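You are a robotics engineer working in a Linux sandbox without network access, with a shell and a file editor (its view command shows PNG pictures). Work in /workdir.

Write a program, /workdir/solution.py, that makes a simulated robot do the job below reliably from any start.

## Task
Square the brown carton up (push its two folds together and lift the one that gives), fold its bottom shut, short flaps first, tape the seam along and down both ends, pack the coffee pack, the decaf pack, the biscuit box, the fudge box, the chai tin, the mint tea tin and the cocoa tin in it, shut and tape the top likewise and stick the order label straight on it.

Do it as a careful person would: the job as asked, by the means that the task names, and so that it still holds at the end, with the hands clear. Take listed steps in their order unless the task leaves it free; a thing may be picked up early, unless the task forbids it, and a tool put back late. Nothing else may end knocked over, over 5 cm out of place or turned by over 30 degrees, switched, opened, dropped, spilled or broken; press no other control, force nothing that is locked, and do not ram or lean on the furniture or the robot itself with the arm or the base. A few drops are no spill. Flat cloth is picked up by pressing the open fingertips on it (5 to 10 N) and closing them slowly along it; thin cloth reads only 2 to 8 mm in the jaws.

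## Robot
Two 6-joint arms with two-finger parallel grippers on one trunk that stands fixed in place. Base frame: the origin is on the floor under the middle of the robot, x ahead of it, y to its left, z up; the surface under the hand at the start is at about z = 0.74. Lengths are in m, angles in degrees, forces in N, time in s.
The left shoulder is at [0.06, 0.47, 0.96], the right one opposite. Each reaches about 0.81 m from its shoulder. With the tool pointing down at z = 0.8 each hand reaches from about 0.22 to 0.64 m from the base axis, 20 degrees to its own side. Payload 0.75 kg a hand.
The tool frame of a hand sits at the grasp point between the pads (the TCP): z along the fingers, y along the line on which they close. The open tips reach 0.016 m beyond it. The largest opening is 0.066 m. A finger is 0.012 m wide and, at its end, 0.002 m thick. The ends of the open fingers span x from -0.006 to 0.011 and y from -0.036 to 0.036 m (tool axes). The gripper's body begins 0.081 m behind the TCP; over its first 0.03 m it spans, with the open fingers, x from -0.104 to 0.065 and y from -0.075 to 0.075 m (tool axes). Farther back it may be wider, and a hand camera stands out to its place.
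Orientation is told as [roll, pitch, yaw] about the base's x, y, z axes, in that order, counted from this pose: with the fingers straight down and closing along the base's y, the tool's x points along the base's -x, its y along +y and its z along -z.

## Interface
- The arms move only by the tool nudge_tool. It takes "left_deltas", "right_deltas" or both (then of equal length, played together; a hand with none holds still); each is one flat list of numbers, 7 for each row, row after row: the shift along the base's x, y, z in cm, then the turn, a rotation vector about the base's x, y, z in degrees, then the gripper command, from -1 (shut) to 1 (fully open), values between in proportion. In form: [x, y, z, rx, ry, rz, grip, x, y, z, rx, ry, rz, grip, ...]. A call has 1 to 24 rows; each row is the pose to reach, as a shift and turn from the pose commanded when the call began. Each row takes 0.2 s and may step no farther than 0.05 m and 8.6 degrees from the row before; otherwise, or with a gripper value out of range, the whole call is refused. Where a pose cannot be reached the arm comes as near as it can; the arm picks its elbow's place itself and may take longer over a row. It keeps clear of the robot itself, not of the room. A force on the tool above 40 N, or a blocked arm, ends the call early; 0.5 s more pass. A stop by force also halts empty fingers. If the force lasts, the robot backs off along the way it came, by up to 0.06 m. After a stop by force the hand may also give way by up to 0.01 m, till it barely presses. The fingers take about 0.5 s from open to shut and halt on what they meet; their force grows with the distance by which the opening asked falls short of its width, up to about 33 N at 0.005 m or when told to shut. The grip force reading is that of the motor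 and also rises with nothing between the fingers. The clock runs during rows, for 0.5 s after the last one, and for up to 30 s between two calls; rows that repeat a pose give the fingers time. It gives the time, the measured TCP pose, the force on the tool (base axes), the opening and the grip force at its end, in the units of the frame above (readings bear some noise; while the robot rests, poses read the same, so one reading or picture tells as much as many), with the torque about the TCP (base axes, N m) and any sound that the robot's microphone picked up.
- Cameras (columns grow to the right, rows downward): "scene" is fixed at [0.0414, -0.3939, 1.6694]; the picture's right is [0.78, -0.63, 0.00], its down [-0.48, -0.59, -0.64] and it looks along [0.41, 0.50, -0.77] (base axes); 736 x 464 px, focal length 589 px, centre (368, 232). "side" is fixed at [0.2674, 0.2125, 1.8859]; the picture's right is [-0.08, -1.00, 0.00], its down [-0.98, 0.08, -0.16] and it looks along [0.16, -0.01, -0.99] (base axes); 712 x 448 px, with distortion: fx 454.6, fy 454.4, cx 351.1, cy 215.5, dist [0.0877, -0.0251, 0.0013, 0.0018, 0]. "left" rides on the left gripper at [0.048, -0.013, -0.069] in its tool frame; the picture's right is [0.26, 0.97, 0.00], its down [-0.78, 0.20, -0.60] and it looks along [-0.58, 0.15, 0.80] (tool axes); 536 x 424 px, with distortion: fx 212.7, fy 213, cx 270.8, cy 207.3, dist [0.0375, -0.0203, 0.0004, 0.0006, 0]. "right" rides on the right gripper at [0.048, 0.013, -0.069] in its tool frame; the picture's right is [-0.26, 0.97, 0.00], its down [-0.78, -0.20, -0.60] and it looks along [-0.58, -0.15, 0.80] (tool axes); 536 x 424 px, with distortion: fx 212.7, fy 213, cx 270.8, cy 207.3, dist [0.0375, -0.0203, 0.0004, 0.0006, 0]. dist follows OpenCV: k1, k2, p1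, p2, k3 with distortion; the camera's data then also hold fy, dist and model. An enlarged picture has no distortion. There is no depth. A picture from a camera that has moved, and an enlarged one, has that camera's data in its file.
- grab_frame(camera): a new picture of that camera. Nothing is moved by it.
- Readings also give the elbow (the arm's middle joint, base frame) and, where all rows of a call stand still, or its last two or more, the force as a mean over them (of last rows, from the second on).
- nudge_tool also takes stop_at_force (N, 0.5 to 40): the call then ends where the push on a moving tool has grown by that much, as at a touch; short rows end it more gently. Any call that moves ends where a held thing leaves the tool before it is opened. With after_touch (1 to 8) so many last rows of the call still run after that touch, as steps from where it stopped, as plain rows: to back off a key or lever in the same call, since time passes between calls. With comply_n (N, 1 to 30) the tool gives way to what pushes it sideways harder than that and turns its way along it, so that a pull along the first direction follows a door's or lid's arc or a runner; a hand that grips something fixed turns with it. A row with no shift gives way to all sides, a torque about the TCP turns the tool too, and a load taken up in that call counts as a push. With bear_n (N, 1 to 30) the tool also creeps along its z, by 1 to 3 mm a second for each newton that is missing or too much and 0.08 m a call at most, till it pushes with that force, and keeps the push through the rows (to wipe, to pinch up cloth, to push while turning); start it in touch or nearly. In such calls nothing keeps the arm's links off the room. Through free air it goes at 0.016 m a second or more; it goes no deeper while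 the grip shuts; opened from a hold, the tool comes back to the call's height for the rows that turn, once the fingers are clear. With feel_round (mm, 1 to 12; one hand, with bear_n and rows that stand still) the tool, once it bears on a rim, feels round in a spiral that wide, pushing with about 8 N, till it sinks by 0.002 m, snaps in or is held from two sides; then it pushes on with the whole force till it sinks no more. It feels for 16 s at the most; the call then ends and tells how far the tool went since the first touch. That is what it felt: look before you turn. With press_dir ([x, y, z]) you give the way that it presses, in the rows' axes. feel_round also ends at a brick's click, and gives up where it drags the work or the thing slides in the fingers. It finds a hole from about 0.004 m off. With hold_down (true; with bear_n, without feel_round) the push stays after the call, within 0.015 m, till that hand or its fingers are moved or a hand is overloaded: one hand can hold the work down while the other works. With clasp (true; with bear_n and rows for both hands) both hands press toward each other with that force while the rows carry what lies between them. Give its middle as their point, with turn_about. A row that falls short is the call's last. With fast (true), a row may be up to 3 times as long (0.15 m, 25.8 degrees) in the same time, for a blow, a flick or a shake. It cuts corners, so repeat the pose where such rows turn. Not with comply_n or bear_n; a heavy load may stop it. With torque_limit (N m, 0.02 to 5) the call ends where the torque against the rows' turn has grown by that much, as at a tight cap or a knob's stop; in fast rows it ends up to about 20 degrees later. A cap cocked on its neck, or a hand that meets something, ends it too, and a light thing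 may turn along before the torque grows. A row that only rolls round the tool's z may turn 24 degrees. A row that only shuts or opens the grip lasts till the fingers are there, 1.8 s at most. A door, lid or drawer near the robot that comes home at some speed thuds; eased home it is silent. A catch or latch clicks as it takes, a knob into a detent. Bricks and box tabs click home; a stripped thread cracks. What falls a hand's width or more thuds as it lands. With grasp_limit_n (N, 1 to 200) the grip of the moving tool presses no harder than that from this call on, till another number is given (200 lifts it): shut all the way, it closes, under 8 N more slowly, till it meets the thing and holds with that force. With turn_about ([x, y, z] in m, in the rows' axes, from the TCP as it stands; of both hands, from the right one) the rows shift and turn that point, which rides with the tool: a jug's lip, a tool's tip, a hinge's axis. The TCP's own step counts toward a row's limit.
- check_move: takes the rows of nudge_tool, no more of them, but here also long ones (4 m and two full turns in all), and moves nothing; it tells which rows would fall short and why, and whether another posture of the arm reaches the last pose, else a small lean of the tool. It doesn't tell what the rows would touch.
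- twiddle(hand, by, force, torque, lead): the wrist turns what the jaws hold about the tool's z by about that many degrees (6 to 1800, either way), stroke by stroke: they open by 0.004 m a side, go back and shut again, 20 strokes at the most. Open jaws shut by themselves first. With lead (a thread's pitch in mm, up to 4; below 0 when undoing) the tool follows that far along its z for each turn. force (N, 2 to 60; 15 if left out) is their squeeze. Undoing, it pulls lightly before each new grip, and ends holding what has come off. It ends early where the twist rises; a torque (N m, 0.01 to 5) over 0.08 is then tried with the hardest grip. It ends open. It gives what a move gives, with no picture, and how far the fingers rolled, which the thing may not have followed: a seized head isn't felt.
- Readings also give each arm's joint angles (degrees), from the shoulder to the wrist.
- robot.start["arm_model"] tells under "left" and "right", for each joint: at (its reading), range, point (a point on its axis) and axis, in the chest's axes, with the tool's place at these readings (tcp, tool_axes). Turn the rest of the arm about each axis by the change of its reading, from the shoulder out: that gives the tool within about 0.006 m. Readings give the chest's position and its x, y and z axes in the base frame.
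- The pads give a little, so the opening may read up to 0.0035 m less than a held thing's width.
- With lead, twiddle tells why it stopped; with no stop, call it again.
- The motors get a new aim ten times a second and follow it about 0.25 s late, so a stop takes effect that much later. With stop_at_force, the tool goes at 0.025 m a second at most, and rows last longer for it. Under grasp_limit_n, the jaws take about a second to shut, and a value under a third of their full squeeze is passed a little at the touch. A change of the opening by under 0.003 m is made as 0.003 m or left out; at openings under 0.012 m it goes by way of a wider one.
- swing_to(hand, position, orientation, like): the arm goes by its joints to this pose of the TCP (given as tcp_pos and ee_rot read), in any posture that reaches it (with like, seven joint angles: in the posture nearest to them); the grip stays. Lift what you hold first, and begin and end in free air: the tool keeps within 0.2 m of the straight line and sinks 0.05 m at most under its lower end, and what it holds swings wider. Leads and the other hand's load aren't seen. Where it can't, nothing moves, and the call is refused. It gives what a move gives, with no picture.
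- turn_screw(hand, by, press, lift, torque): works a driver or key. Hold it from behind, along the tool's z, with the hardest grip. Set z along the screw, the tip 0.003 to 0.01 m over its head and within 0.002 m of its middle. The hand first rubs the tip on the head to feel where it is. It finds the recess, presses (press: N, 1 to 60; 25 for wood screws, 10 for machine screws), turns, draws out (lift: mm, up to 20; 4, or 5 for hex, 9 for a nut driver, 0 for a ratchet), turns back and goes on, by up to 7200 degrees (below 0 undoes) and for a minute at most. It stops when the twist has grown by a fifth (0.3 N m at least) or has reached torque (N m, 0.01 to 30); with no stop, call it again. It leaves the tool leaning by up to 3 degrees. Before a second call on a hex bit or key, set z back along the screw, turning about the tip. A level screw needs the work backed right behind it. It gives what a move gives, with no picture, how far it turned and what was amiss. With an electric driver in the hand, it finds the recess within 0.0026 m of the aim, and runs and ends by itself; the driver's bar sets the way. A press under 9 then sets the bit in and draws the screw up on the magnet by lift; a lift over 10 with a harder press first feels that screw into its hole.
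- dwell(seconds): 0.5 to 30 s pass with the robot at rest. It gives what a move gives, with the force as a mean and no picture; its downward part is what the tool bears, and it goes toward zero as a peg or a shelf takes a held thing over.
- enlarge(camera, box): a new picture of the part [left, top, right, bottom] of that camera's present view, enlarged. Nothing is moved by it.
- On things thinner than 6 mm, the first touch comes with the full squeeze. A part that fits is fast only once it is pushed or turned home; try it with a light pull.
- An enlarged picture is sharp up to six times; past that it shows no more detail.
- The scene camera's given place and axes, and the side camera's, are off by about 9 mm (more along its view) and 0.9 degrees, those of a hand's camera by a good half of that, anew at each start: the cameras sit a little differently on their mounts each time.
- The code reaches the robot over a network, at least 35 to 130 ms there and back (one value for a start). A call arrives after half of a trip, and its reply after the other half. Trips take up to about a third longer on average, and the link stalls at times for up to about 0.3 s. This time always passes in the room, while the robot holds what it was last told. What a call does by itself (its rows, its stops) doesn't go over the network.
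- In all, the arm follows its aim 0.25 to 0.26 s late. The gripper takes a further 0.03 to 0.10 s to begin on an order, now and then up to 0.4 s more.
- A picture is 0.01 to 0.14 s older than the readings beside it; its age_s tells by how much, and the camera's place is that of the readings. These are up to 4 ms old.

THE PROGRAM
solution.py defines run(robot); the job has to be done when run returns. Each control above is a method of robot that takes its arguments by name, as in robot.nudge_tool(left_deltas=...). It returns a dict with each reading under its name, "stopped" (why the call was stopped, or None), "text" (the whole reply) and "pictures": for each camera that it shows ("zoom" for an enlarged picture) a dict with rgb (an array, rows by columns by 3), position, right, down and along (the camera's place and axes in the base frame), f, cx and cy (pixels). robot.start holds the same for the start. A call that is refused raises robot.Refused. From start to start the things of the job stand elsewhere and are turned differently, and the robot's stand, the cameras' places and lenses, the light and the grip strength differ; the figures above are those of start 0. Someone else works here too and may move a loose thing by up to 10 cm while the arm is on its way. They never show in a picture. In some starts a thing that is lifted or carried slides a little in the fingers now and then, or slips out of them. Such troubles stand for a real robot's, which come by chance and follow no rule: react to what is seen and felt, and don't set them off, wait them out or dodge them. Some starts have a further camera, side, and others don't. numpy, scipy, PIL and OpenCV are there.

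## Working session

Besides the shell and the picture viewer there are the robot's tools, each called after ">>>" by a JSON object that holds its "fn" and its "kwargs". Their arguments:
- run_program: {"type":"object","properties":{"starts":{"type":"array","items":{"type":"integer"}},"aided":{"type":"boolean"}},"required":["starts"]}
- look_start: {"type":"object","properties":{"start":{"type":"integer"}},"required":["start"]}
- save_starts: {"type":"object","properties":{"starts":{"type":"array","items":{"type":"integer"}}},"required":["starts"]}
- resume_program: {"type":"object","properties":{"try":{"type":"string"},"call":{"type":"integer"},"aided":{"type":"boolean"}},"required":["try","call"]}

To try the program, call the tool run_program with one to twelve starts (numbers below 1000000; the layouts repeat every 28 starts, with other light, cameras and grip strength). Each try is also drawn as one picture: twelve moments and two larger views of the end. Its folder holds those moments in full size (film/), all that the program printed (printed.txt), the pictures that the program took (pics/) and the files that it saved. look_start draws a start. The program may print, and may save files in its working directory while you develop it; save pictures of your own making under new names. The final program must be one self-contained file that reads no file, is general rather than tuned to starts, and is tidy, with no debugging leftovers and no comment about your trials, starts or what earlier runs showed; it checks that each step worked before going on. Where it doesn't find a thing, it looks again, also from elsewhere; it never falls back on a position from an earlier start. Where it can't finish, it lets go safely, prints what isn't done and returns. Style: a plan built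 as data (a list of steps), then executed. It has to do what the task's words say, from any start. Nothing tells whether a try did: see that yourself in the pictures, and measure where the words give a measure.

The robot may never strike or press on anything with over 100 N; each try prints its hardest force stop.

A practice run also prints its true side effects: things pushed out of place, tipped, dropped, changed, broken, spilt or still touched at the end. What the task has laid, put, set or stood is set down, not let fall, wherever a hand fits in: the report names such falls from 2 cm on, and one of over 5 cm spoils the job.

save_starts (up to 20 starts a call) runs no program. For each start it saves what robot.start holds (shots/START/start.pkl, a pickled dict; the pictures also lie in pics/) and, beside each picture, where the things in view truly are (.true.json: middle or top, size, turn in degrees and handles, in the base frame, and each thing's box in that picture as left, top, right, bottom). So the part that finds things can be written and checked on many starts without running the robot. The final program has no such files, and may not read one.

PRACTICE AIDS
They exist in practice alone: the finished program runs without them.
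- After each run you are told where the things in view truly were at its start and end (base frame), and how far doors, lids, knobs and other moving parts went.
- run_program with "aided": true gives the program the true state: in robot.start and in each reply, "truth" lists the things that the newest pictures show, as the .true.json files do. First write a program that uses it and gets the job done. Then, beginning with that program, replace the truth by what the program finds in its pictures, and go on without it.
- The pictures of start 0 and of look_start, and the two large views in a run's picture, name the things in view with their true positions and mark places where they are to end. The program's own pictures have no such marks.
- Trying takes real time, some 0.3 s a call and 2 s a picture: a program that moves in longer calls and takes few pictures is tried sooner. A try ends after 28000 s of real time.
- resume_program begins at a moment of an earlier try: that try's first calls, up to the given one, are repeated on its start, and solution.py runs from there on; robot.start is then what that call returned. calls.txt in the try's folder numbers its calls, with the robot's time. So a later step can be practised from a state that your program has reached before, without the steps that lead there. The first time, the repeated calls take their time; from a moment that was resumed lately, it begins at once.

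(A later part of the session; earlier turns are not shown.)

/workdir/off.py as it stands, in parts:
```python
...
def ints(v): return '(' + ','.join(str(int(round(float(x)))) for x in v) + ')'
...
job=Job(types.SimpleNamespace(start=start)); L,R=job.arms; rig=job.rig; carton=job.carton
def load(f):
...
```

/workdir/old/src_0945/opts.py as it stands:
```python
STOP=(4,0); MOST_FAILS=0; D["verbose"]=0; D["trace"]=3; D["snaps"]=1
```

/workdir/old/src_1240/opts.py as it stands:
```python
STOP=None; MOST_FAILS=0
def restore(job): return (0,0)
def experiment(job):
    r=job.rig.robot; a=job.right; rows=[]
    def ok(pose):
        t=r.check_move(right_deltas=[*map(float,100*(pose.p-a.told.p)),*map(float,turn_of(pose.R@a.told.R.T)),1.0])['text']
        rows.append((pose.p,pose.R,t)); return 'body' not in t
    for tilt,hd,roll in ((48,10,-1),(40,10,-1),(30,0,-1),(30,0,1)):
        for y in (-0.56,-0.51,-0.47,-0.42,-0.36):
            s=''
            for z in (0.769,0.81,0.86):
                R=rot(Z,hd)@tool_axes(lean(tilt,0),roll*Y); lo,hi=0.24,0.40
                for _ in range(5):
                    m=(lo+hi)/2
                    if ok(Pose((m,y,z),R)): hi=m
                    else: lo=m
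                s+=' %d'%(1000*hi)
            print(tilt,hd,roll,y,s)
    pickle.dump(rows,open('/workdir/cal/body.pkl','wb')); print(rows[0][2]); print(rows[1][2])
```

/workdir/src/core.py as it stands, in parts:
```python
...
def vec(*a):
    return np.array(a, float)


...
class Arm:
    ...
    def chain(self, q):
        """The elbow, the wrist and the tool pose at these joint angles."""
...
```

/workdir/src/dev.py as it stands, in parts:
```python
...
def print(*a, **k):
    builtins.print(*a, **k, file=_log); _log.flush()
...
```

```bash
cd /workdir; cat > u16.py <<'EOF'
from off import *
for f in sorted(glob.glob('runs/%s*/lags.pkl'%sys.argv[1])):
    Ls=pickle.load(open(f,'rb'))
    for a in job.arms:
        S=[l for l in Ls if l[0]==a.name and l[5]==0]; out=''
        q,lag,sense=(np.array([l[k] for l in S]) for k in (2,3,4))
        def grav(q):
            h=lambda q:(lambda e,w,t:vec(e[2],w[2],t.p[2]))(*a.chain(q))
            return np.array([(h(q+s)-h(q))/1e-4 for s in np.degrees(1e-4)*np.eye(6)])
        G=np.array([grav(x) for x in q])
        for j in range(6):
            ok=np.abs(sense[:,j])>0.99; A=np.column_stack([sense[ok,j],np.ones(ok.sum())]+([G[ok,j,2]] if j else []))
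            c=np.linalg.lstsq(A,lag[ok,j],rcond=None)[0]; out+=' | %s s%.2f'%(' '.join('%.2f'%x for x in c),np.std(lag[ok,j]-A@c))
        print(f[5:16],a.name[0],len(S),out,'err',ints(1000*np.sqrt(np.mean([l[6]**2 for l in S],0))))
EOF
./py u16.py 163
```

```text
163_start10 l 50  | 0.09 0.01 s0.21 | 0.73 1.16 3.60 s0.24 | 0.48 -0.91 -1.84 s0.26 | 0.04 0.31 -1.80 s0.80 | 0.24 0.02 1.42 s0.39 | -0.10 -0.26 684604955508.54 s0.88 err (1,1,2)
163_start10 r 50  | 0.18 0.39 s0.28 | 0.80 3.06 6.23 s0.30 | 0.51 -3.48 -12.16 s0.42 | 0.22 -1.52 -0.37 s0.89 | 0.19 -0.50 11.78 s0.66 | 0.24 1.73 0.00 s1.06 err (1,1,2)
163_start35 l 50  | 0.15 -0.00 s0.31 | 0.66 1.41 3.35 s0.29 | 0.53 -2.76 -6.44 s0.47 | 0.16 -0.22 -7.01 s1.15 | 0.19 0.28 4.23 s0.43 | -0.20 0.11 120638133774.28 s1.24 err (2,1,2)
163_start35 r 50  | 0.15 0.37 s0.30 | 0.73 2.70 4.91 s0.29 | 0.51 -4.81 -15.23 s0.52 | 0.12 -1.40 -0.12 s0.89 | 0.16 -0.19 15.68 s0.63 | 0.23 1.60 0.00 s1.03 err (1,1,2)
163_start5/ l 50  | 0.11 -0.02 s0.29 | 0.69 1.59 4.15 s0.27 | 0.48 -1.34 -2.92 s0.36 | -0.05 0.24 -5.75 s1.21 | 0.21 0.07 1.94 s0.40 | -0.28 -0.24 -1858121832582.12 s1.20 err (1,1,3)
163_start5/ r 50  | 0.11 0.56 s0.29 | 0.78 2.58 4.50 s0.31 | 0.56 -3.10 -9.01 s0.53 | 0.15 -1.46 -1.58 s0.84 | 0.15 -0.19 11.61 s0.65 | 0.29 1.76 0.00 s0.99 err (1,1,2)
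```

```bash
cd /workdir; ls; wc -l src/*.py; cat build.sh; cat src/opts.py; ls runs | tail -5
```

```text
__pycache__
brief.sh
build.sh
cal
calib1.py
dry.py
ed.py
extra.py
lay.pkl
lg.sh
logs.sh
mont.py
off.py
old
peek.py
pics
py
runs
shots
show.sh
solution.py
src
start0
states
t1.py
t10.py
t11.py
t12.py
t13.py
t14.py
t15.py
t16.py
t17.py
t18.py
t19.py
t2.py
t20.py
t21.py
t22.py
t23.py
t24.py
t25.py
t26.py
t27.py
t28.py
t3.py
t4.py
t5.py
t6.py
t7.py
t8.py
t9.py
tools.py
truecal.pkl
u1.py
u10.py
u11.py
u12.py
u13.py
u14.py
u15.py
u16.py
u2.py
u3.py
u4.py
u5.py
u6.py
u7.py
u8.py
u9.py
uv.py
v
    83 src/calib.py
   249 src/core.py
   212 src/dev.py
   276 src/fold.py
   219 src/job.py
    69 src/label.py
    10 src/opts.py
   236 src/pack.py
    80 src/plan.py
   221 src/rig.py
   446 src/see.py
   158 src/tape.py
  2259 total
#!/bin/bash
# build.sh [final] : concatenates the sources into solution.py
cd /workdir; F="core see calib rig job fold tape pack label plan"; [ "$1" != final ] && F="$F dev opts"
for f in $F; do [ -f src/$f.py ] && { cat src/$f.py; echo; echo; }; done | sed -e :a -e '/^\n*$/{$d;N;ba' -e '}' > solution.py; python3 -m py_compile solution.py
STOP=None; MOST_FAILS=0
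def experiment(job):
    rig=job.rig; dice=np.random.default_rng(1)
    for k in range(10):
        P={a:Pose((dice.uniform(0.33,0.58),a.side*dice.uniform(0.2,0.4),dice.uniform(0.87,1.0)),from_turn(vec(dice.uniform(-30,30),dice.uniform(-40,0),dice.uniform(-40,40)))@DOWN) for a in job.arms}
        P={a:[p] for a,p in P.items() if a.slack(p)>3}
        if not P: continue
        rig.travel(P)
        for i in range(4): rig.follow({a:[a.aim.shifted(dice.normal(0,0.012,3)).turned(dice.normal(0,1,3),3)] for a in P},speed=0.08)
    pickle.dump(D.get('lags'),open('lags.pkl','wb'))
161_start11
162_start10
163_start10
163_start35
163_start5
```

```bash
cd /workdir; cat src/core.py src/rig.py
```

```text
import math
import re
from functools import partial
from itertools import product
import numpy as np
import cv2
from scipy.spatial.transform import Rotation
from scipy.spatial import ConvexHull

# ---------------------------------------------------------------- geometry

X, Y, Z = np.eye(3)
DOWN = np.diag([-1.0, 1.0, -1.0])


def vec(*a):
    return np.array(a, float)


def unit(v):
    v = np.asarray(v, float)
    return v / np.linalg.norm(v)


def norm(v):
    return float(np.linalg.norm(v))


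def from_turn(v):
    """The rotation of a rotation vector in degrees."""
    return cv2.Rodrigues(np.radians(v))[0]


def rot(axis, deg):
    return from_turn(unit(axis) * deg)


def turn_of(R):
    """The rotation vector of a rotation, in degrees."""
    return np.degrees(Rotation.from_matrix(R).as_rotvec())


def heading(deg):
    return vec(math.cos(math.radians(deg)), math.sin(math.radians(deg)), 0.0)


def wrap(deg, period=360.0):
    return (deg + period / 2) % period - period / 2


class Pose:
    """A rigid transform: a point and three axes (the columns of R)."""

    def __init__(self, p=(0, 0, 0), R=None):
        self.p = np.array(p, float)
        self.R = np.eye(3) if R is None else np.array(R, float)

    def __matmul__(self, other):
        if isinstance(other, Pose):
            return Pose(self.p + self.R @ other.p, self.R @ other.R)
        return np.asarray(other, float) @ self.R.T + self.p

    def inv(self):
        return Pose(-self.R.T @ self.p, self.R.T)

    def shifted(self, d):
        return Pose(self.p + d, self.R)

    def back(self, distance):
        return self.shifted(-distance * self.R[:, 2])

    def turned(self, axis, deg, about=None):
        about = self.p if about is None else about
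        Q = rot(axis, deg)
        return Pose(about + Q @ (self.p - about), Q @ self.R)

    def toward(self, other, t):
        return Pose(self.p + t * (other.p - self.p), from_turn(t * turn_of(other.R @ self.R.T)) @ self.R)

    def gap(self, other):
        return norm(other.p - self.p), norm(turn_of(other.R @ self.R.T))

    def is_near(self, other, distance, angle):
        return bool(np.all(np.array(self.gap(other)) < (distance, angle)))


def tool_axes(along, closing):
    """Tool axes with the fingers along one direction, closing as near as can be along another."""
    z = unit(along)
    y = unit(closing - z * np.dot(closing, z))
    return np.column_stack([np.cross(y, z), y, z])


def lean(tilt, toward):
    """A direction tilted from straight down toward a heading."""
    return heading(toward) * math.sin(math.radians(tilt)) - Z * math.cos(math.radians(tilt))


def fingertip(point, axes, off=0.0):
    """The tool pose that has a fingertip, so far off the middle along the closing line, at a point."""
    return Pose(point - axes @ vec(0.0025, off, 0.016), axes)


def jaws(width):
    """The gripper command for an opening."""
    return float(np.clip(width / 0.033 - 1, -1, 1))


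# ---------------------------------------------------------------- arms

UPPER_ARM, UPPER_BEND, FOREARM, HAND = 0.3059, 11.31, 0.300, 0.200
JOINT_DRAG = vec(0.13, 0.62, 0.40, 0.28, 0.18, 0.22)  # degrees by which friction holds each joint back
JOINT_STIFFNESS = vec(1.25, 5.5, 4.8, 1.0, 2.1, 0.8)  # N m for each degree
MOST_GIVE = 7.0  # degrees; a joint that lags more counts as blocked
# the corners of the hand's rail, its two cameras and its motor, in tool axes
HAND_HULL = np.array([[x, y, z] for x in (-0.02, 0.02) for y in (-0.075, -0.04, 0.04, 0.075) for z in (-0.081, -0.111)]
                     + [[0.065, y, z] for y in (-0.025, 0.025) for z in (-0.06, -0.095)]
                     + [[x, y, z] for x in (-0.104, -0.065) for y in (-0.025, 0.025) for z in (-0.095, -0.145)]
                     + [[x, y, z] for x in (-0.035, 0.035) for y in (-0.035, 0.035) for z in (-0.14, -0.19, -0.235)])
# balls (x, y, z, radius) that cover one finger, counted from its pad, and the rest of the hand, in tool axes
FINGER_BALLS = np.array([[0.0025, 0.001, 0.011, 0.006], [0.002, 0.006, -0.012, 0.010], [0, 0.011, -0.036, 0.014], [0, 0.015, -0.06, 0.019]])
HAND_BALLS = np.array([[0, y, -0.098, 0.026] for y in (-0.055, -0.02, 0.02, 0.055)]
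                      + [[0.045, 0, -0.078, 0.028], [-0.082, 0, -0.12, 0.035], [-0.045, 0, -0.11, 0.02],
                         [0, 0, -0.14, 0.042], [0, 0, -0.19, 0.045], [0, 0, -0.22, 0.048]])
BEAM_FRONT, BEAM_TOP, SHOULDER_RADIUS = 0.174, 0.85, 0.095  # the beam that carries the arms, and their feet on it
JOINT_RANGE = np.array([[-175, 175], [-104, 70], [2, 178], [-175, 175], [-105, 126], [-175, 175]], float)


class Arm:
    """One arm: its kinematics, its last reading and the pose that it is told to hold."""

    def __init__(self, name, start):
        self.name = name
        self.side = 1.0 if name == "left" else -1.0
        self.shoulder = np.array(start["arm_model"][name]["point"][1]) + start["chest position"]
        self.offsets, self.lens = np.zeros(6), Pose()
        self.grey = self.clear = self.tips = None
        self.read(start)
        self.aim, self.sent = self.pose, self.told
        self.sag, self.sense, self.load = np.zeros(6), np.zeros(6), np.zeros(3)
        self.grip = 1.0 if self.opening > 0.06 else -1.0
        self.carry()

    def carry(self, thing=None, in_hand=None):
        """Notes what the hand holds and its pose in tool axes, and so its shape, its weight and the point that it pushes with."""
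        self.holds, self.in_hand = thing, in_hand
        if thing:
            self.carried = np.column_stack([in_hand @ thing.balls[:, :3], thing.balls[:, 3]])
            self.weight, self.centre, self.contact = thing.weight, in_hand @ thing.centre, in_hand @ thing.contact
        else:
            self.carried, self.weight, self.centre, self.contact = np.zeros((0, 4)), 0.0, np.zeros(3), np.zeros(3)

    def read(self, reply):
        get = lambda key: reply[self.name + "_" + key]
        self.told = Pose(get("tcp_pos"), Rotation.from_euler("xyz", get("ee_rot"), degrees=True).as_matrix() @ DOWN)
        self.joints = np.delete(np.array(get("joint angles"), float), 2)
        self.pose = self.correction(self.joints) @ self.told
        self.force = np.array(get("force"), float)
        self.torque = np.array(get("ft_torque"), float)
        self.opening = get("opening")

    def correction(self, q):
        """What the joints' offsets do to the tool's pose in this posture."""
        return self.chain(q + self.offsets)[2] @ self.chain(q)[2].inv()

    def posture(self, pose, near):
        """The joint readings, nearest to the given ones, at which the tool truly has this pose."""
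        q = min(self.postures(pose)[0], key=lambda q: np.abs(wrap(q - near)).sum())
        return q - self.offsets

    def give(self, q, force):
        """By how much the joints give way when the tool pushes with a force and bears what it carries."""
        if not (force.any() or self.weight):
            return np.zeros(6)
        work = lambda tool: (tool @ self.contact) @ force + (tool @ self.centre)[2] * self.weight
        at = work(self.chain(q)[2])
        give = vec(*[work(self.chain(q + step)[2]) - at for step in np.degrees(1e-4) * np.eye(6)]) / 1e-4 / JOINT_STIFFNESS
        return give * MOST_GIVE / max(MOST_GIVE, np.abs(give).max())

    def order(self, pose, force, before):
        """The pose to command, so that the tool truly gets to this one and pushes there with a force, and its posture."""
        q = self.posture(pose, before)
        self.sense = np.clip(self.sense + wrap(q - before) / 0.1, -1, 1)
        lead = self.chain(q + JOINT_DRAG * self.sense + self.give(q, force))[2] @ self.chain(q + self.offsets)[2].inv()
        order = lead @ pose
        return Pose(order.p + self.sag[:3], from_turn(self.sag[3:]) @ order.R), q

    def learn_sag(self):
        """Takes what a free move fell short by as the arm's sag."""
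        miss = np.r_[self.aim.p - self.pose.p, turn_of(self.aim.R @ self.pose.R.T)]
        most = vec(0.012, 0.012, 0.03, 6, 6, 6)
        self.sag = np.clip(self.sag + 0.8 * miss, -most, most)

    def felt(self):
        """The force on the point of contact, from the joints' torques less their friction and the weight carried."""
        q = self.joints + self.offsets
        tool = self.chain(q)[2]
        moved = [self.chain(q + step)[2] for step in np.degrees(1e-4) * np.eye(6)]
        rates = lambda point: np.array([other @ point - tool @ point for other in moved]) / 1e-4
        spins = np.radians([turn_of(other.R @ tool.R.T) for other in moved]) / 1e-4
        friction = JOINT_DRAG * JOINT_STIFFNESS
        torques = rates(np.zeros(3)) @ self.force + spins @ self.torque + rates(self.centre)[:, 2] * self.weight + friction * self.sense
        trust = 1 / (friction * (1 - 0.7 * np.abs(self.sense)))
        return np.linalg.lstsq(np.vstack([rates(self.contact) * trust[:, None], np.eye(3) / 10]), np.r_[torques * trust, 0, 0, 0], rcond=None)[0]

    def slack(self, pose):
        """How many degrees (or thrice as many millimetres) the arm has to spare at this pose; below 0 it can't take it."""
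        (q, _), span = self.postures(pose)
        hull = pose @ HAND_HULL
        beam = min(np.maximum(hull[:, 0] - BEAM_FRONT, hull[:, 2] - BEAM_TOP).min(),
                   np.maximum(np.hypot(*(hull - self.shoulder)[:, :2].T) - SHOULDER_RADIUS, hull[:, 2] - self.shoulder[2] - 0.04).min())
        return min((q - JOINT_RANGE[:, 0]).min(), (JOINT_RANGE[:, 1] - q).min(), q[4] - 8,
                   (UPPER_ARM + FOREARM - 0.003 - span) / 0.003, beam / 0.003)

    def chain(self, q):
        """The elbow, the wrist and the tool pose at these joint angles."""
        base = rot(Z, -self.side * q[0])
        elbow = self.shoulder + base @ rot(Y, q[1] + UPPER_BEND) @ Z * UPPER_ARM
        fore = base @ rot(Y, q[1] + q[2])
        wrist = elbow + fore @ Z * FOREARM
        R = fore @ rot(Z, -self.side * q[3]) @ rot(Y, q[4]) @ rot(Z, -self.side * q[5])
        return elbow, wrist, Pose(wrist + R @ Z * HAND, R)

    def balls(self, q, opening, laden=True):
        """Balls that cover the arm at these joint angles, and what it carries."""
        elbow, wrist, tool = self.chain(q)
        finger = FINGER_BALLS + vec(0, opening / 2, 0, 0)
        hand = np.vstack([finger, finger * vec(1, -1, 1, 1), HAND_BALLS] + [self.carried] * laden)
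        share = np.linspace(0.2, 1, 5)[:, None]
        links = np.vstack([self.shoulder + share * (elbow - self.shoulder), wrist + share * (elbow - wrist)])
        return np.vstack([tool @ hand[:, :3], links]), np.r_[hand[:, 3], np.full(len(links), 0.045)]

    def postures(self, pose):
        """The two sets of joint angles (elbow up) that give a tool pose, and how far the wrist is stretched out."""
        w = pose.p - pose.R[:, 2] * HAND - self.shoulder
        span = norm(w)
        d = min(max(span, 0.05), UPPER_ARM + FOREARM - 1e-6)
        yaw = math.degrees(math.atan2(w[1], w[0]))
        lean = math.degrees(math.atan2(math.hypot(w[0], w[1]), w[2]))
        inner = math.degrees(math.acos((UPPER_ARM ** 2 + d * d - FOREARM ** 2) / (2 * UPPER_ARM * d)))
        bend = math.degrees(math.acos((d * d - UPPER_ARM ** 2 - FOREARM ** 2) / (2 * UPPER_ARM * FOREARM)))
        q1, q2 = lean - inner - UPPER_BEND, bend + UPPER_BEND
        M = (rot(Z, yaw) @ rot(Y, q1 + q2)).T @ pose.R
        b = math.degrees(math.acos(min(1.0, max(-1.0, M[2, 2]))))
        a = math.degrees(math.atan2(M[1, 2], M[0, 2]))
        c = math.degrees(math.atan2(M[2, 1], -M[2, 0]))
        s = -self.side
        return [vec(s * yaw, q1, q2, wrap(s * a), b, wrap(s * c)),
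                vec(s * yaw, q1, q2, wrap(s * a + 180), -b, wrap(s * c + 180))], span
# ---------------------------------------------------------------- moving

ROW_TIME, MOST_ROWS, ROW_LIMIT = 0.2, 24, vec(0.049, 8.5)
JOINT_SWEEP = vec(1, 1, 1, 0.6, 0.6, 0.55)  # how much each joint moves the hand, by comparison
EASY_RANGE = np.array([[-90, 110], [-60, 62], [50, 160], [-165, 165], [15, 118], [-168, 168]], float)


class Failed(Exception):
    """A step can't be done."""


class Overload(Failed):
    """A move was stopped by force; it has the rows that are left, {arm: [(pose, grip, force), ...]}."""

    def __init__(self, why, rows):
        super().__init__(why)
        self.rows = rows


class Rig:
    """Moves the two arms along paths of absolute poses."""

    def __init__(self, robot, obstacles):
        self.robot, self.obstacles = robot, obstacles
        self.left, self.right = Arm("left", robot.start), Arm("right", robot.start)
        self.arms = [self.left, self.right]
        self.reply, self.sounds = robot.start, []

    def take(self, reply):
        """Takes in the readings and sounds of a reply; fails if the call was cut short."""
        self.reply = reply
        self.sounds += [sound for line in reply["text"].splitlines() if line.startswith("heard:") for sound in line[6:].replace(",", " ").split()]
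        for arm in self.arms:
            arm.read(reply)
        stopped = reply.get("stopped") or ("a pose was out of reach" if "out of reach" in reply["text"] else None)
        if stopped:
            for arm in self.arms:
                arm.aim, arm.sent, arm.sense, arm.load = arm.pose, arm.told, np.zeros(6), np.zeros(3)
            raise Failed(stopped)

    def other(self, arm):
        return self.arms[arm is self.left]

    def wait(self, seconds):
        self.take(self.robot.dwell(seconds=seconds))

    def play(self, rows, touching=(), **options):
        """Plays {arm: [(pose, grip, force), ...]}, all of one length."""
        orders = {}
        for arm, own in rows.items():
            q, orders[arm] = arm.posture(arm.aim if arm in touching else arm.pose, arm.joints), [arm.sent]
            for pose, _, force in own:
                order, q = arm.order(pose, force, q)
                orders[arm].append(order)
        steps = []
        for k in range(len(own)):
            n = math.ceil(max((np.array(o[k].gap(o[k + 1])) / ROW_LIMIT).max() for o in orders.values()) + 1e-9)
            steps += [(k, (i + 1) / n) for i in range(n)]
        size = math.ceil(len(steps) / math.ceil(len(steps) / MOST_ROWS))
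        for first in range(0, len(steps), size):
            args = dict(options)
            for arm, own in rows.items():
                numbers = args[arm.name + "_deltas"] = []
                for k, share in steps[first:first + size]:
                    order = orders[arm][k].toward(orders[arm][k + 1], share)
                    numbers += map(float, [*(100 * (order.p - arm.sent.p)), *turn_of(order.R @ arm.sent.R.T), own[k][1]])
                arm.sent, (arm.aim, arm.grip, arm.load) = order, own[k]
            try:
                self.take(self.robot.nudge_tool(**args))
            except Failed as stop:
                row = re.search(r"row (\d+).*force on the tool", str(stop))
                if not row:
                    raise
                k = steps[first + max(int(row[1]) - 2, 0)][0]
                raise Overload(str(stop), {arm: own[k:] for arm, own in rows.items()})
        for arm in rows:
            if arm not in touching:
                arm.learn_sag()

    def follow(self, paths, speed=0.2, spin=40.0, grips=None, loads=None, hold=0, tries=3, **options):
        """Moves arms in step through {arm: [pose, ...]}, at so many m/s and degrees/s at most.

        `grips` and `loads` give an arm's gripper command and the force with which it is to push, for all of its poses or for each.
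        The joints' friction adds to the force that is read, so a push that is stopped by force goes on more gently.
        """
        rows = {arm: [] for arm in paths}
        legs = max(len(p) for p in paths.values())
        filled = lambda first, rest: [first] + list(rest) + [rest[-1]] * (legs - len(rest))
        way = {arm: filled(arm.aim, p) for arm, p in paths.items()}
        load = {arm: filled(arm.load, np.atleast_2d((loads or {}).get(arm, np.zeros(3)))) for arm in paths}
        for k in range(legs):
            gaps = np.array([[*way[arm][k].gap(way[arm][k + 1]), norm(load[arm][k + 1] - load[arm][k])] for arm in paths])
            n = max(1, math.ceil((gaps / vec(speed, spin, 15.0)).max() / ROW_TIME - 1e-6))
            for arm in paths:
                grip = np.broadcast_to((grips or {}).get(arm, arm.grip), legs)[k]
                rows[arm] += [(way[arm][k].toward(way[arm][k + 1], t), grip, (1 - t) * load[arm][k] + t * load[arm][k + 1])
                              for t in np.arange(1, n + 1) / n]
        for r in rows.values():
            r += [r[-1]] * hold
        pushing = {arm: [(arm.aim, arm.grip, arm.load)] for arm in self.arms if arm.load.any()}
        try:
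            self.play(rows, **options)
        except Overload as stop:
            if tries == 1 or not any(own[0][2].any() for own in stop.rows.values()):
                raise
            poses, grips, forces = ({arm: [row[k] for row in own] for arm, own in {**pushing, **stop.rows}.items()} for k in range(3))
            self.follow(poses, min(speed, 0.06), spin, grips, {arm: 0.85 * np.array(own) for arm, own in forces.items()},
                        tries=tries - 1, **{**options, "touching": list(poses)})

    def move(self, arm, *poses, grip=None, load=None, **options):
        self.follow({arm: poses}, grips={} if grip is None else {arm: grip}, loads={} if load is None else {arm: load}, **options)

    def push(self, arm, *poses, speed=0.05, **options):
        """A move in touch with something."""
        self.move(arm, *poses, speed=speed, touching=[arm], **options)

    def settle(self, *arms, within=0.0015):
        """Trims free arms onto their aims."""
        for _ in range(3):
            off = [arm for arm in arms if norm(arm.aim.p - arm.pose.p) > within]
            if off:
                self.follow({arm: [arm.aim] for arm in off})

    def grip(self, arm, width, hold=3, **options):
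        """Opens or shuts the jaws where they are; gives the opening that they reach."""
        self.push(arm, arm.aim, grip=jaws(width), load=arm.load, hold=hold, **options)
        return arm.opening

    def clearance(self, arm, opening, blocks=None):
        """A function that gives the free room round an arm at some joint angles, or at a pose.

        That is for the bare arm among some blocks, or else for the arm and its load among all there is.
        """
        other = self.other(arm)
        others, radii = (np.zeros((0, 3)), np.zeros(0)) if blocks else other.balls(other.joints + other.offsets, other.opening)
        at, axes, half = (np.array(part) for part in zip(*[(pose.p, pose.R, np.array(size) / 2) for pose, size in blocks or self.obstacles()]))

        def room(q):
            points, own = arm.balls(arm.postures(q)[0][0] if isinstance(q, Pose) else q, opening, not blocks)
            beyond = np.abs((points - at[:, None]) @ axes) - half[:, None]
            apart = np.linalg.norm(np.maximum(beyond, 0), axis=2) + np.minimum(beyond.max(2), 0)
            between = np.linalg.norm(points - others[:, None], axis=2) - radii[:, None] - 0.01
            return (np.vstack([apart, between]) - own).min()
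        return room

    def route(self, arm, pose, opening, margin=0.025):
        """Joint angles along a free way to a pose, straight in the joint angles but for a detour or two; nothing if there is none."""
        room = self.clearance(arm, opening)
        first, last = arm.posture(arm.aim, arm.joints) + arm.offsets, arm.postures(pose)[0][0]
        ends = [(q, room(q) - 0.002) for q in (first, last)]
        steps = lambda a, b, size: np.linspace(a, b, 1 + math.ceil(np.abs((b - a) * JOINT_SWEEP).max() / size + 1e-6))[1:]
        needed = lambda q: min(margin, *[spare + 0.0008 * max(0, np.abs((q - end) * JOINT_SWEEP).max() - 3) for end, spare in ends])
        free = lambda a, b: all(room(q) > needed(q) for size in (12, 2.5) for q in steps(a, b, size))
        length = lambda way: np.linalg.norm(np.diff(way, axis=0) * JOINT_SWEEP, axis=1).sum()
        dice = np.random.default_rng(0)
        detour = lambda t, spread: np.clip(first + t * (last - first) + dice.normal(0, spread, 6) * vec(1, 1, 1, 1.3, 1.3, 2), *EASY_RANGE.T)
        ways = [[first, last]] + sorted(([first, detour(dice.random(), dice.uniform(5, 30)), last] for _ in range(300)), key=length)
        ways += sorted(([first, detour(0.1, 20), detour(0.9, 20), last] for _ in range(600)), key=length)
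        for way in ways:
            if all(room(q) > margin for q in way[1:-1]) and all(free(a, b) for a, b in zip(way, way[1:])):
                return np.vstack([first] + [steps(a, b, 1) for a, b in zip(way, way[1:])])
        return None

    def travel(self, paths, grip=None, speed=0.22, spin=40.0):
        """Takes arms clear of everything to the first poses of {arm: [pose, ...]}, and straight on through the others."""
        opening = lambda arm: max(arm.opening, 0.033 * (1 + (-1 if grip is None else grip)))
        ways = {arm: self.route(arm, path[0], opening(arm)) for arm, path in paths.items()}
        blocked = [arm for arm in ways if ways[arm] is None]
        if len(blocked) == len(ways):
            raise Failed("the %s hand has no free way" % blocked[0].name)
        ways = {arm: paced(arm, way, 0.9 * ROW_TIME * vec(speed, spin)) for arm, way in ways.items() if arm not in blocked}
        if blocked or (len(ways) == 2 and meet(ways)):
            for arm in sorted(paths, key=lambda arm: arm in blocked):
                self.travel({arm: paths[arm]}, grip, speed, spin)
        else:
            self.follow({arm: [arm.chain(q)[2] for q in way[:-1]] + list(paths[arm]) for arm, way in ways.items()},
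                        speed, spin, {} if grip is None else dict.fromkeys(ways, grip))

    def vantage(self, arm, target, eyes):
        """The handiest pose that has an arm's camera look at a target from one of some places, the first ones by choice."""
        room, options = self.clearance(arm, 0.066), []
        for rank, eye in enumerate(eyes):
            for roll in range(0, 360, 20):
                axes = tool_axes(target - eye, heading(roll)) @ rot(Y, 12)
                pose = Pose(eye - axes @ vec(0.048, -0.013 * arm.side, -0.069), axes)
                q, slack = arm.postures(pose)[0][0], arm.slack(pose)
                if slack > 3:
                    options.append((25 * rank + norm((q - arm.joints) * JOINT_SWEEP) / 2 - 2 * min(slack, 15), pose))
        for _, pose in sorted(options, key=lambda option: option[0]):
            if room(pose) > 0.03:
                return pose
        return None

    def look(self, arm):
        view = View(self.robot.grab_frame(camera=arm.name)["pictures"][arm.name], arm)
        if arm.grey is not None:
            view.balance(arm.grey)
            view.clear = arm.clear
        return view


def gap_to(blocks, points):
    """How near some points come to some blocks."""
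    return min(np.linalg.norm(np.maximum(np.abs(pose.inv() @ np.array(points)) - np.array(size) / 2, 0), axis=1).min() for pose, size in blocks)


def paced(arm, way, most):
    """Thins out the joint angles of a way, so that each step moves and turns the tool by about so much."""
    poses = [arm.chain(q)[2] for q in way]
    sizes = np.maximum([(np.array(a.gap(b)) / most).max() for a, b in zip(poses, poses[1:])], np.abs(np.diff(way, axis=0)).max(1) / 12)
    done = np.r_[0, np.cumsum(sizes)]
    return np.column_stack([np.interp(np.linspace(0, done[-1], math.ceil(done[-1] + 1e-6) + 1)[1:], done, joint) for joint in way.T])


def meet(ways):
    """Whether two arms come near each other when they go their ways in step."""
    for k in range(max(map(len, ways.values()))):
        (a, ra), (b, rb) = (arm.balls(way[min(k, len(way) - 1)], 0.066) for arm, way in ways.items())
        if (np.linalg.norm(a[:, None] - b, axis=2) - ra[:, None] - rb).min() < 0.03:
            return True
    return False
```

```bash
cd /workdir; cat src/job.py src/plan.py
```

```text
# ---------------------------------------------------------------- the job: looking

# pairs of places from which the two hands look round: x, y, z and turns about x, y, z from pointing down
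SURVEY = [((0.36, 0.39, 0.91, -40, -5, 90), (0.51, -0.01, 0.95, 35, -30, 75)),
          ((0.46, 0.13, 1.11, -50, -30, 90), (0.47, -0.44, 0.92, 35, 5, 90)),
          ((0.40, 0.12, 0.94, 15, -30, 60), (0.30, -0.41, 0.94, 25, -20, 90)),
          ((0.43, 0.22, 0.90, -50, 20, 0), (0.49, -0.41, 0.91, 45, -10, 0)),
          ((0.44, 0.16, 0.90, 0, -10, -90), (0.45, -0.25, 1.00, 45, -25, -90)),
          ((0.30, 0.24, 0.92, -20, -30, -90), (0.33, -0.36, 1.03, 0, -15, 0)),
          ((0.36, 0.32, 0.90, -40, -20, -15), (0.45, -0.03, 0.92, 40, 5, 30)),
          ((0.36, 0.35, 1.03, 0, -10, 0), (0.35, -0.02, 0.99, 5, -25, 30))]
# the table, the beam that carries the arms, and what stands at the table's back
ROOM = [(Pose((0.5, 0, TABLE - 0.1)), (1.2, 2.4, 0.2)), (Pose((0, 0, 0.7)), (0.3, 1.2, 0.28)), (Pose((0.86, 0.1, 0.87)), (0.2, 0.7, 0.26))]
UNSEEN = (Pose((0.5, 0, TABLE)), (0.6, 1.6, 0.16))  # what may stand on the table before it has been looked over
# places from which a hand looks at the carton (ahead of it, to the hand's side of it, height), each with others in its stead
OVER = ((-0.03, 0.14, 1.26), (-0.04, 0.16, 1.22), (-0.05, 0.18, 1.2), (-0.1, 0.24, 1.2))
BESIDE = ((-0.04, 0.3, 1.14), (-0.04, 0.3, 1.08), (-0.06, 0.24, 1.16), (-0.1, 0.36, 1.1), (0, 0.36, 1.05))
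AHEAD = ((0.12, 0.24, 1.14), (0.12, 0.24, 1.08), (0.1, 0.26, 1.04), (0.06, 0.3, 1.08), (0, 0.36, 1.05))
BEHIND = ((-0.18, 0.17, 1.18), (-0.16, 0.18, 1.14), (-0.14, 0.2, 1.1), (-0.14, 0.3, 1.1))
SPOT = vec(0.39, -0.05)  # where both hands reach all round the carton


class Eyes:
    """Keeps track of where the things are."""

    def __init__(self, robot):
        self.rig = Rig(robot, self.obstacles)
        self.arms = self.left, self.right = self.rig.arms
        self.carton, self.gun, self.label = Carton(), tape_gun(), order_label()
        self.goods = {item.name: item for item in goods()}
        self.things = [self.gun, self.label, *self.goods.values()]
        self.gun_home = self.held = self.holding = None
        self.attempt, self.extra, self.veer = 0, 0.0, np.zeros(3)

    def obstacles(self, *but):
        if self.carton.pose is None:
            return ROOM + [UNSEEN]
        return ROOM + [block for thing in [self.carton] + self.things if thing not in but for block in thing.bulk()]

    def lookalikes(self):
        """The outlines of the things on the table that may show in the colour of card."""
        return [thing.pose @ outline for thing, outline in
                [(self.gun, drum(0.062, 0.055, (0.036, 0.0085, 0))), (self.gun, block((0.09, 0.08, 0.055), (0.115, -0.025, 0)))]
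                + [(item, block(item.size + 0.008)) for item in self.goods.values()] if thing.pose and thing.on_table]

    def look_round(self):
        views = []
        for pair in SURVEY:
            poses = [Pose(p[:3], rot(X, p[3]) @ rot(Y, p[4]) @ rot(Z, p[5]) @ DOWN) for p in pair]
            self.rig.travel({arm: [pose, pose] for arm, pose in zip(self.arms, poses)}, grip=1)
            views += [self.rig.look(arm) for arm in self.arms]
        return views

    def survey(self):
        """Looks the table over, finds the things and learns the arms' and cameras' errors from them."""
        views, flat = self.look_round(), flat_carton()
        for arm in self.arms:
            study_hand(arm, [view for view in views if view.arm is arm])
        calibrate(self.arms, views, self.gun, flat, list(self.goods.values()))
        for arm in self.arms:
            arm.read(self.rig.reply)
            arm.aim = arm.pose
        if flat.pose is None:
            raise Failed("the carton isn't found")
        flat.arrange(vec(*flat.state[:2], wrap(flat.state[2], 180)))
        self.carton.arrange(np.r_[(flat.pose @ (Y * WIDTH / 2))[:2], flat.state[2], FLAT, np.zeros(8)])
        for thing in self.things:
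            if thing.pose is None:
                self.pick_out(thing, views, BENCH)
        for thing in self.things:
            if thing.pose is None:
                self.find(thing)
        self.gun_home = self.gun.state

    def are_found(self):
        return self.gun_home is not None

    def pick_out(self, thing, views, area):
        """Searches an area for a thing; leaves it where it was thought to be unless it is found."""
        known = thing.state, thing.pose
        others = [other for other in self.things if other is not thing and other.pose and other.on_table]
        avoid = [(other.pose @ other.foot, other.size[1] / 2 + 0.012) for other in others]
        if self.carton.pose and not self.carton.lying and thing in self.things:
            avoid += [(self.carton.pose @ (x * X), 0.1) for x in (-0.04, 0.04)]
        place, fit = search(views, thing, area, avoid)
        if fit > 0.45:
            thing.arrange(place)
            if refine(views, thing) > 0.45:
                return True
        thing.state, thing.pose = known
        return False

    def confirm(self, thing, views):
        """Updates a thing's place from fresh pictures; false if they don't show it thereabouts."""
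        known = thing.state
        if thing is self.carton:
            sigma = np.r_[0.02, 0.02, 6, np.zeros(9)]
            stays = match(views, thing, sigma, self.lookalikes()) > 0.8 and np.all(np.abs(thing.state - known) <= sigma * 0.7)
            thing.arrange(known)
            return stays
        if refine(views, thing) > 0.7:
            return True
        thing.arrange(known)
        return self.pick_out(thing, views, around(known, 0.13))

    def seek(self, thing):
        """Looks for a thing where it was, from several sides, and then all over the table; gives whether it is found."""
        if thing.pose:
            target = thing.pose @ (Z * thing.size[2])
            for arm in sorted(self.arms, key=lambda arm: norm(arm.shoulder - target)):
                for swing in (0, 50, -50):
                    toward = rot(Z, swing) @ unit((arm.shoulder - target) * vec(1, 1, 0))
                    pose = self.rig.vantage(arm, target, [target + out * toward + up * Z for out, up in ((0.08, 0.25), (0.18, 0.25), (0.2, 0.35))])
                    if pose:
                        self.rig.travel({arm: [pose, pose]}, grip=1)
                        if self.pick_out(thing, [self.rig.look(arm)], around(thing.state, 0.15)):
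                            return True
        return self.pick_out(thing, self.look_over(), BENCH)

    def find(self, thing):
        if thing is self.carton:
            self.watch()
        elif not self.seek(thing):
            raise Failed("the %s isn't found" % thing.name)

    def look_over(self):
        """Pictures of the whole table from high up."""
        views = []
        for arm in self.arms:
            for x, y in ((0.6, 0.05), (0.3, 0.05), (0.33, 0.5), (0.6, 0.45)):
                target = vec(x, y * arm.side, TABLE)
                pose = self.rig.vantage(arm, target, [vec(0.6 * x + 0.12, (0.5 * y + 0.17) * arm.side, z) for z in (1.16, 1.1, 1.2)])
                if pose:
                    self.rig.travel({arm: [pose, pose]}, grip=1)
                    views.append(self.rig.look(arm))
        return views

    def stand_back(self, *arms, eyes=BESIDE):
        """Takes hands to where they are out of the way and see the carton; gives those that get there."""
        target = self.carton.pose.p + 0.02 * Z
        poses = {arm: self.rig.vantage(arm, target, [vec(target[0] + x, target[1] + y * arm.side, z) for x, y, z in eyes]) for arm in arms}
        paths = {arm: [pose, pose] for arm, pose in poses.items() if pose}
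        if paths:
            self.rig.travel(paths, grip=1)
        return list(paths)

    def watch(self, *arms):
        """Looks at the carton and fits its place and its folds; gives the pictures."""
        carton, arms = self.carton, arms or self.arms
        look = lambda eyes: [self.rig.look(arm) for arm in self.stand_back(*arms, eyes=eyes)]
        known, over = carton.state, look(OVER)
        sigma = np.r_[0.04, 0.04, 12, 30 if carton.lying else 3, np.zeros(4), np.full(4, 0 if carton.lying else 20)]
        for eyes in (BESIDE, AHEAD, BEHIND):
            views = over + look(eyes)
            for turn in (0, 35, -35, 70, -70) if views else ():
                carton.arrange(known + turn * (np.arange(12) == 2))
                if match(views, carton, sigma, self.lookalikes()) > 0.85 and refine(views, carton, sigma / 4) > 0.55:
                    return views
            carton.arrange(known)
        raise Failed("the carton isn't as it should be")

    def stays(self, thing, paths):
        """Takes open hands along {arm: [pose, ...]} as long as a look from each pose shows a thing where it was."""
        first = thing.pose
        for poses in zip(*paths.values()):
            self.rig.travel({arm: [pose] for arm, pose in zip(paths, poses)}, grip=1)
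            self.rig.settle(*paths, within=0.003)
            for _ in range(3):
                last = thing.pose
                if not self.confirm(thing, [self.rig.look(arm) for arm in paths]):
                    self.find(thing)
                    return False
                if last.is_near(thing.pose, 0.004, 3):
                    break
            if not first.is_near(thing.pose, 0.015, 8):
                return False
        return True

    def approach(self, thing, plan):
        """Brings the hands to where they begin on a thing; `plan` gives their paths and whatever else it has chosen, which is handed on."""
        for _ in range(5):
            paths, choice = plan()
            if self.stays(thing, paths):
                return choice
        raise Failed("the %s doesn't stay put" % thing.name)

    def set_down(self, arm, pose, opening, speed=0.05):
        """Lowers what a hand holds onto what is to bear it, and opens the jaws so far."""
        thing, arm.weight = arm.holds, 0.0
        self.rig.push(arm, pose, speed=speed, hold=1)
        thing.on_table = True
        arm.carry()
        self.rig.grip(arm, opening, hold=2)


def best_of(options, what):
    """The choice with the highest score among (score, choice); a score of None rules it out."""
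    options = [option for option in options if option[0] is not None]
    if not options:
        raise Failed("there is no way to " + what)
    return max(options, key=lambda option: option[0])[1]


def ease(arm, poses, room=None, enough=10.0):
    """How much an arm has to spare at the tightest of some poses, up to enough; None if it can't take them all."""
    spare = enough
    for pose in poses:
        spare = min(spare, arm.slack(pose))
        if spare < 1:
            return None
    if np.abs(np.diff([arm.postures(pose)[0][0] for pose in poses], axis=0)).max(initial=0) > 140:
        return None
    if room:
        spare = min(spare, min(room(pose) for pose in poses) / 0.001 + 1)
    return spare if spare >= 1 else None


def less(score, cost):
    return None if score is None else score - cost
# ---------------------------------------------------------------- the plan


class Job(Labeller):
    def let_go(self):
        """Draws the hands back from whatever they are at, and sets down what they still hold."""
        rig = self.rig
        for arm in self.arms:
            if arm.holds and arm.holds is not self.label and rig.grip(arm, 0, hold=9) < 0.01:
                arm.holds.on_table = True
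                arm.carry()
            if not arm.holds:
                rig.grip(arm, max(0.04, arm.opening), grasp_limit_n=200)
            room, pose = rig.clearance(arm, arm.opening), arm.aim
            ways = [[pose.back(0.05).shifted(0.03 * Z)], [pose.shifted(0.06 * Z)], [pose.back(0.04)], [pose.shifted(0.1 * Z), pose.shifted(0.2 * Z)],
                    [pose.shifted(0.025 * X + 0.01 * Z), pose.shifted(0.03 * X + 0.08 * Z)]]
            way = max((way for way in ways if ease(arm, way)), default=[pose],
                      key=lambda way: min(room(way[-1]), 0.02) + min(room(pose.toward(way[0], 0.5)), 0.01))
            rig.move(arm, *way, speed=0.1)
        for arm in self.arms:
            if arm.holds in self.goods.values():
                self.put_aside(arm)
        if not self.gun.on_table:
            self.put_gun()

    def recover(self):
        self.let_go()
        if self.carton.pose:
            self.watch()


SHUT_AND_TAPE = [(Job.fold_long,), (Job.take_gun,), (Job.tape,), (Job.put_gun,)]
# stages: what is to be done, the steps that do it, and the check that tells whether it is
PLAN = [
    ("find the things", [(Job.survey,)], (Job.are_found,)),
    ("make room for the carton", [(Job.make_room,)], (Job.has_room,)),
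    ("square the carton up", [(Job.square,)], (Job.is_square,)),
    ("stand it up", [(Job.stand_up,)], (Job.is_standing,)),
    ("fold the bottom's short flaps", [(Job.shift, 90, 0.02), (Job.fold_short, 150, (45, 0))], (Job.are_folded, SHORT, 70)),
    ("shut and tape the bottom", [(Job.shift, -18, 0.02), *SHUT_AND_TAPE], (Job.is_taped,)),
    ("turn the carton over", [(Job.turn_over,)], (Job.is_open_side_up,)),
    *[("pack the " + name, [(Job.watch,), (Job.shift, PACKING_YAW, 0.003), (Job.pack, name)], (Job.is_packed, name)) for name in SLOTS],
    ("fold the top's short flaps", [(Job.watch,), (Job.shift, -68, 0.003), (Job.fold_short, 122, (32, 8))], (Job.are_folded, SHORT, 55)),
    ("fold a long flap over them", [(Job.trap_short,)], (Job.are_folded, LONG[:1], 25)),
    ("shut and tape the top", [(Job.shift, -18, 0.003), *SHUT_AND_TAPE], (Job.is_taped,)),
    ("stick the label on", [(Job.take_label,), (Job.stick_label,)], (Job.is_labelled,)),
]
TRIES = 4


def do_stage(job, name, steps, check):
    """Does a stage's steps till its check is passed; after a mishap, the check tells whether they are still needed."""
    call = lambda step, *arguments: step(job, *arguments)
    for job.attempt in range(TRIES):
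        try:
            if job.attempt:
                job.recover()
                if call(*check):
                    return True
            for step in steps:
                call(*step)
            if call(*check):
                return True
            print("%s: it didn't work" % name)
        except (Failed, job.rig.robot.Refused) as trouble:
            print("%s: %s" % (name, trouble))
    return False


def run(robot):
    job = Job(robot)
    for done, stage in enumerate(PLAN):
        if not do_stage(job, *stage):
            print("Not done: " + "; ".join(name for name, _, _ in PLAN[done:]))
            try:
                job.let_go()
            except (Failed, robot.Refused) as trouble:
                print("letting go: %s" % trouble)
            return
    print("Done.")
```

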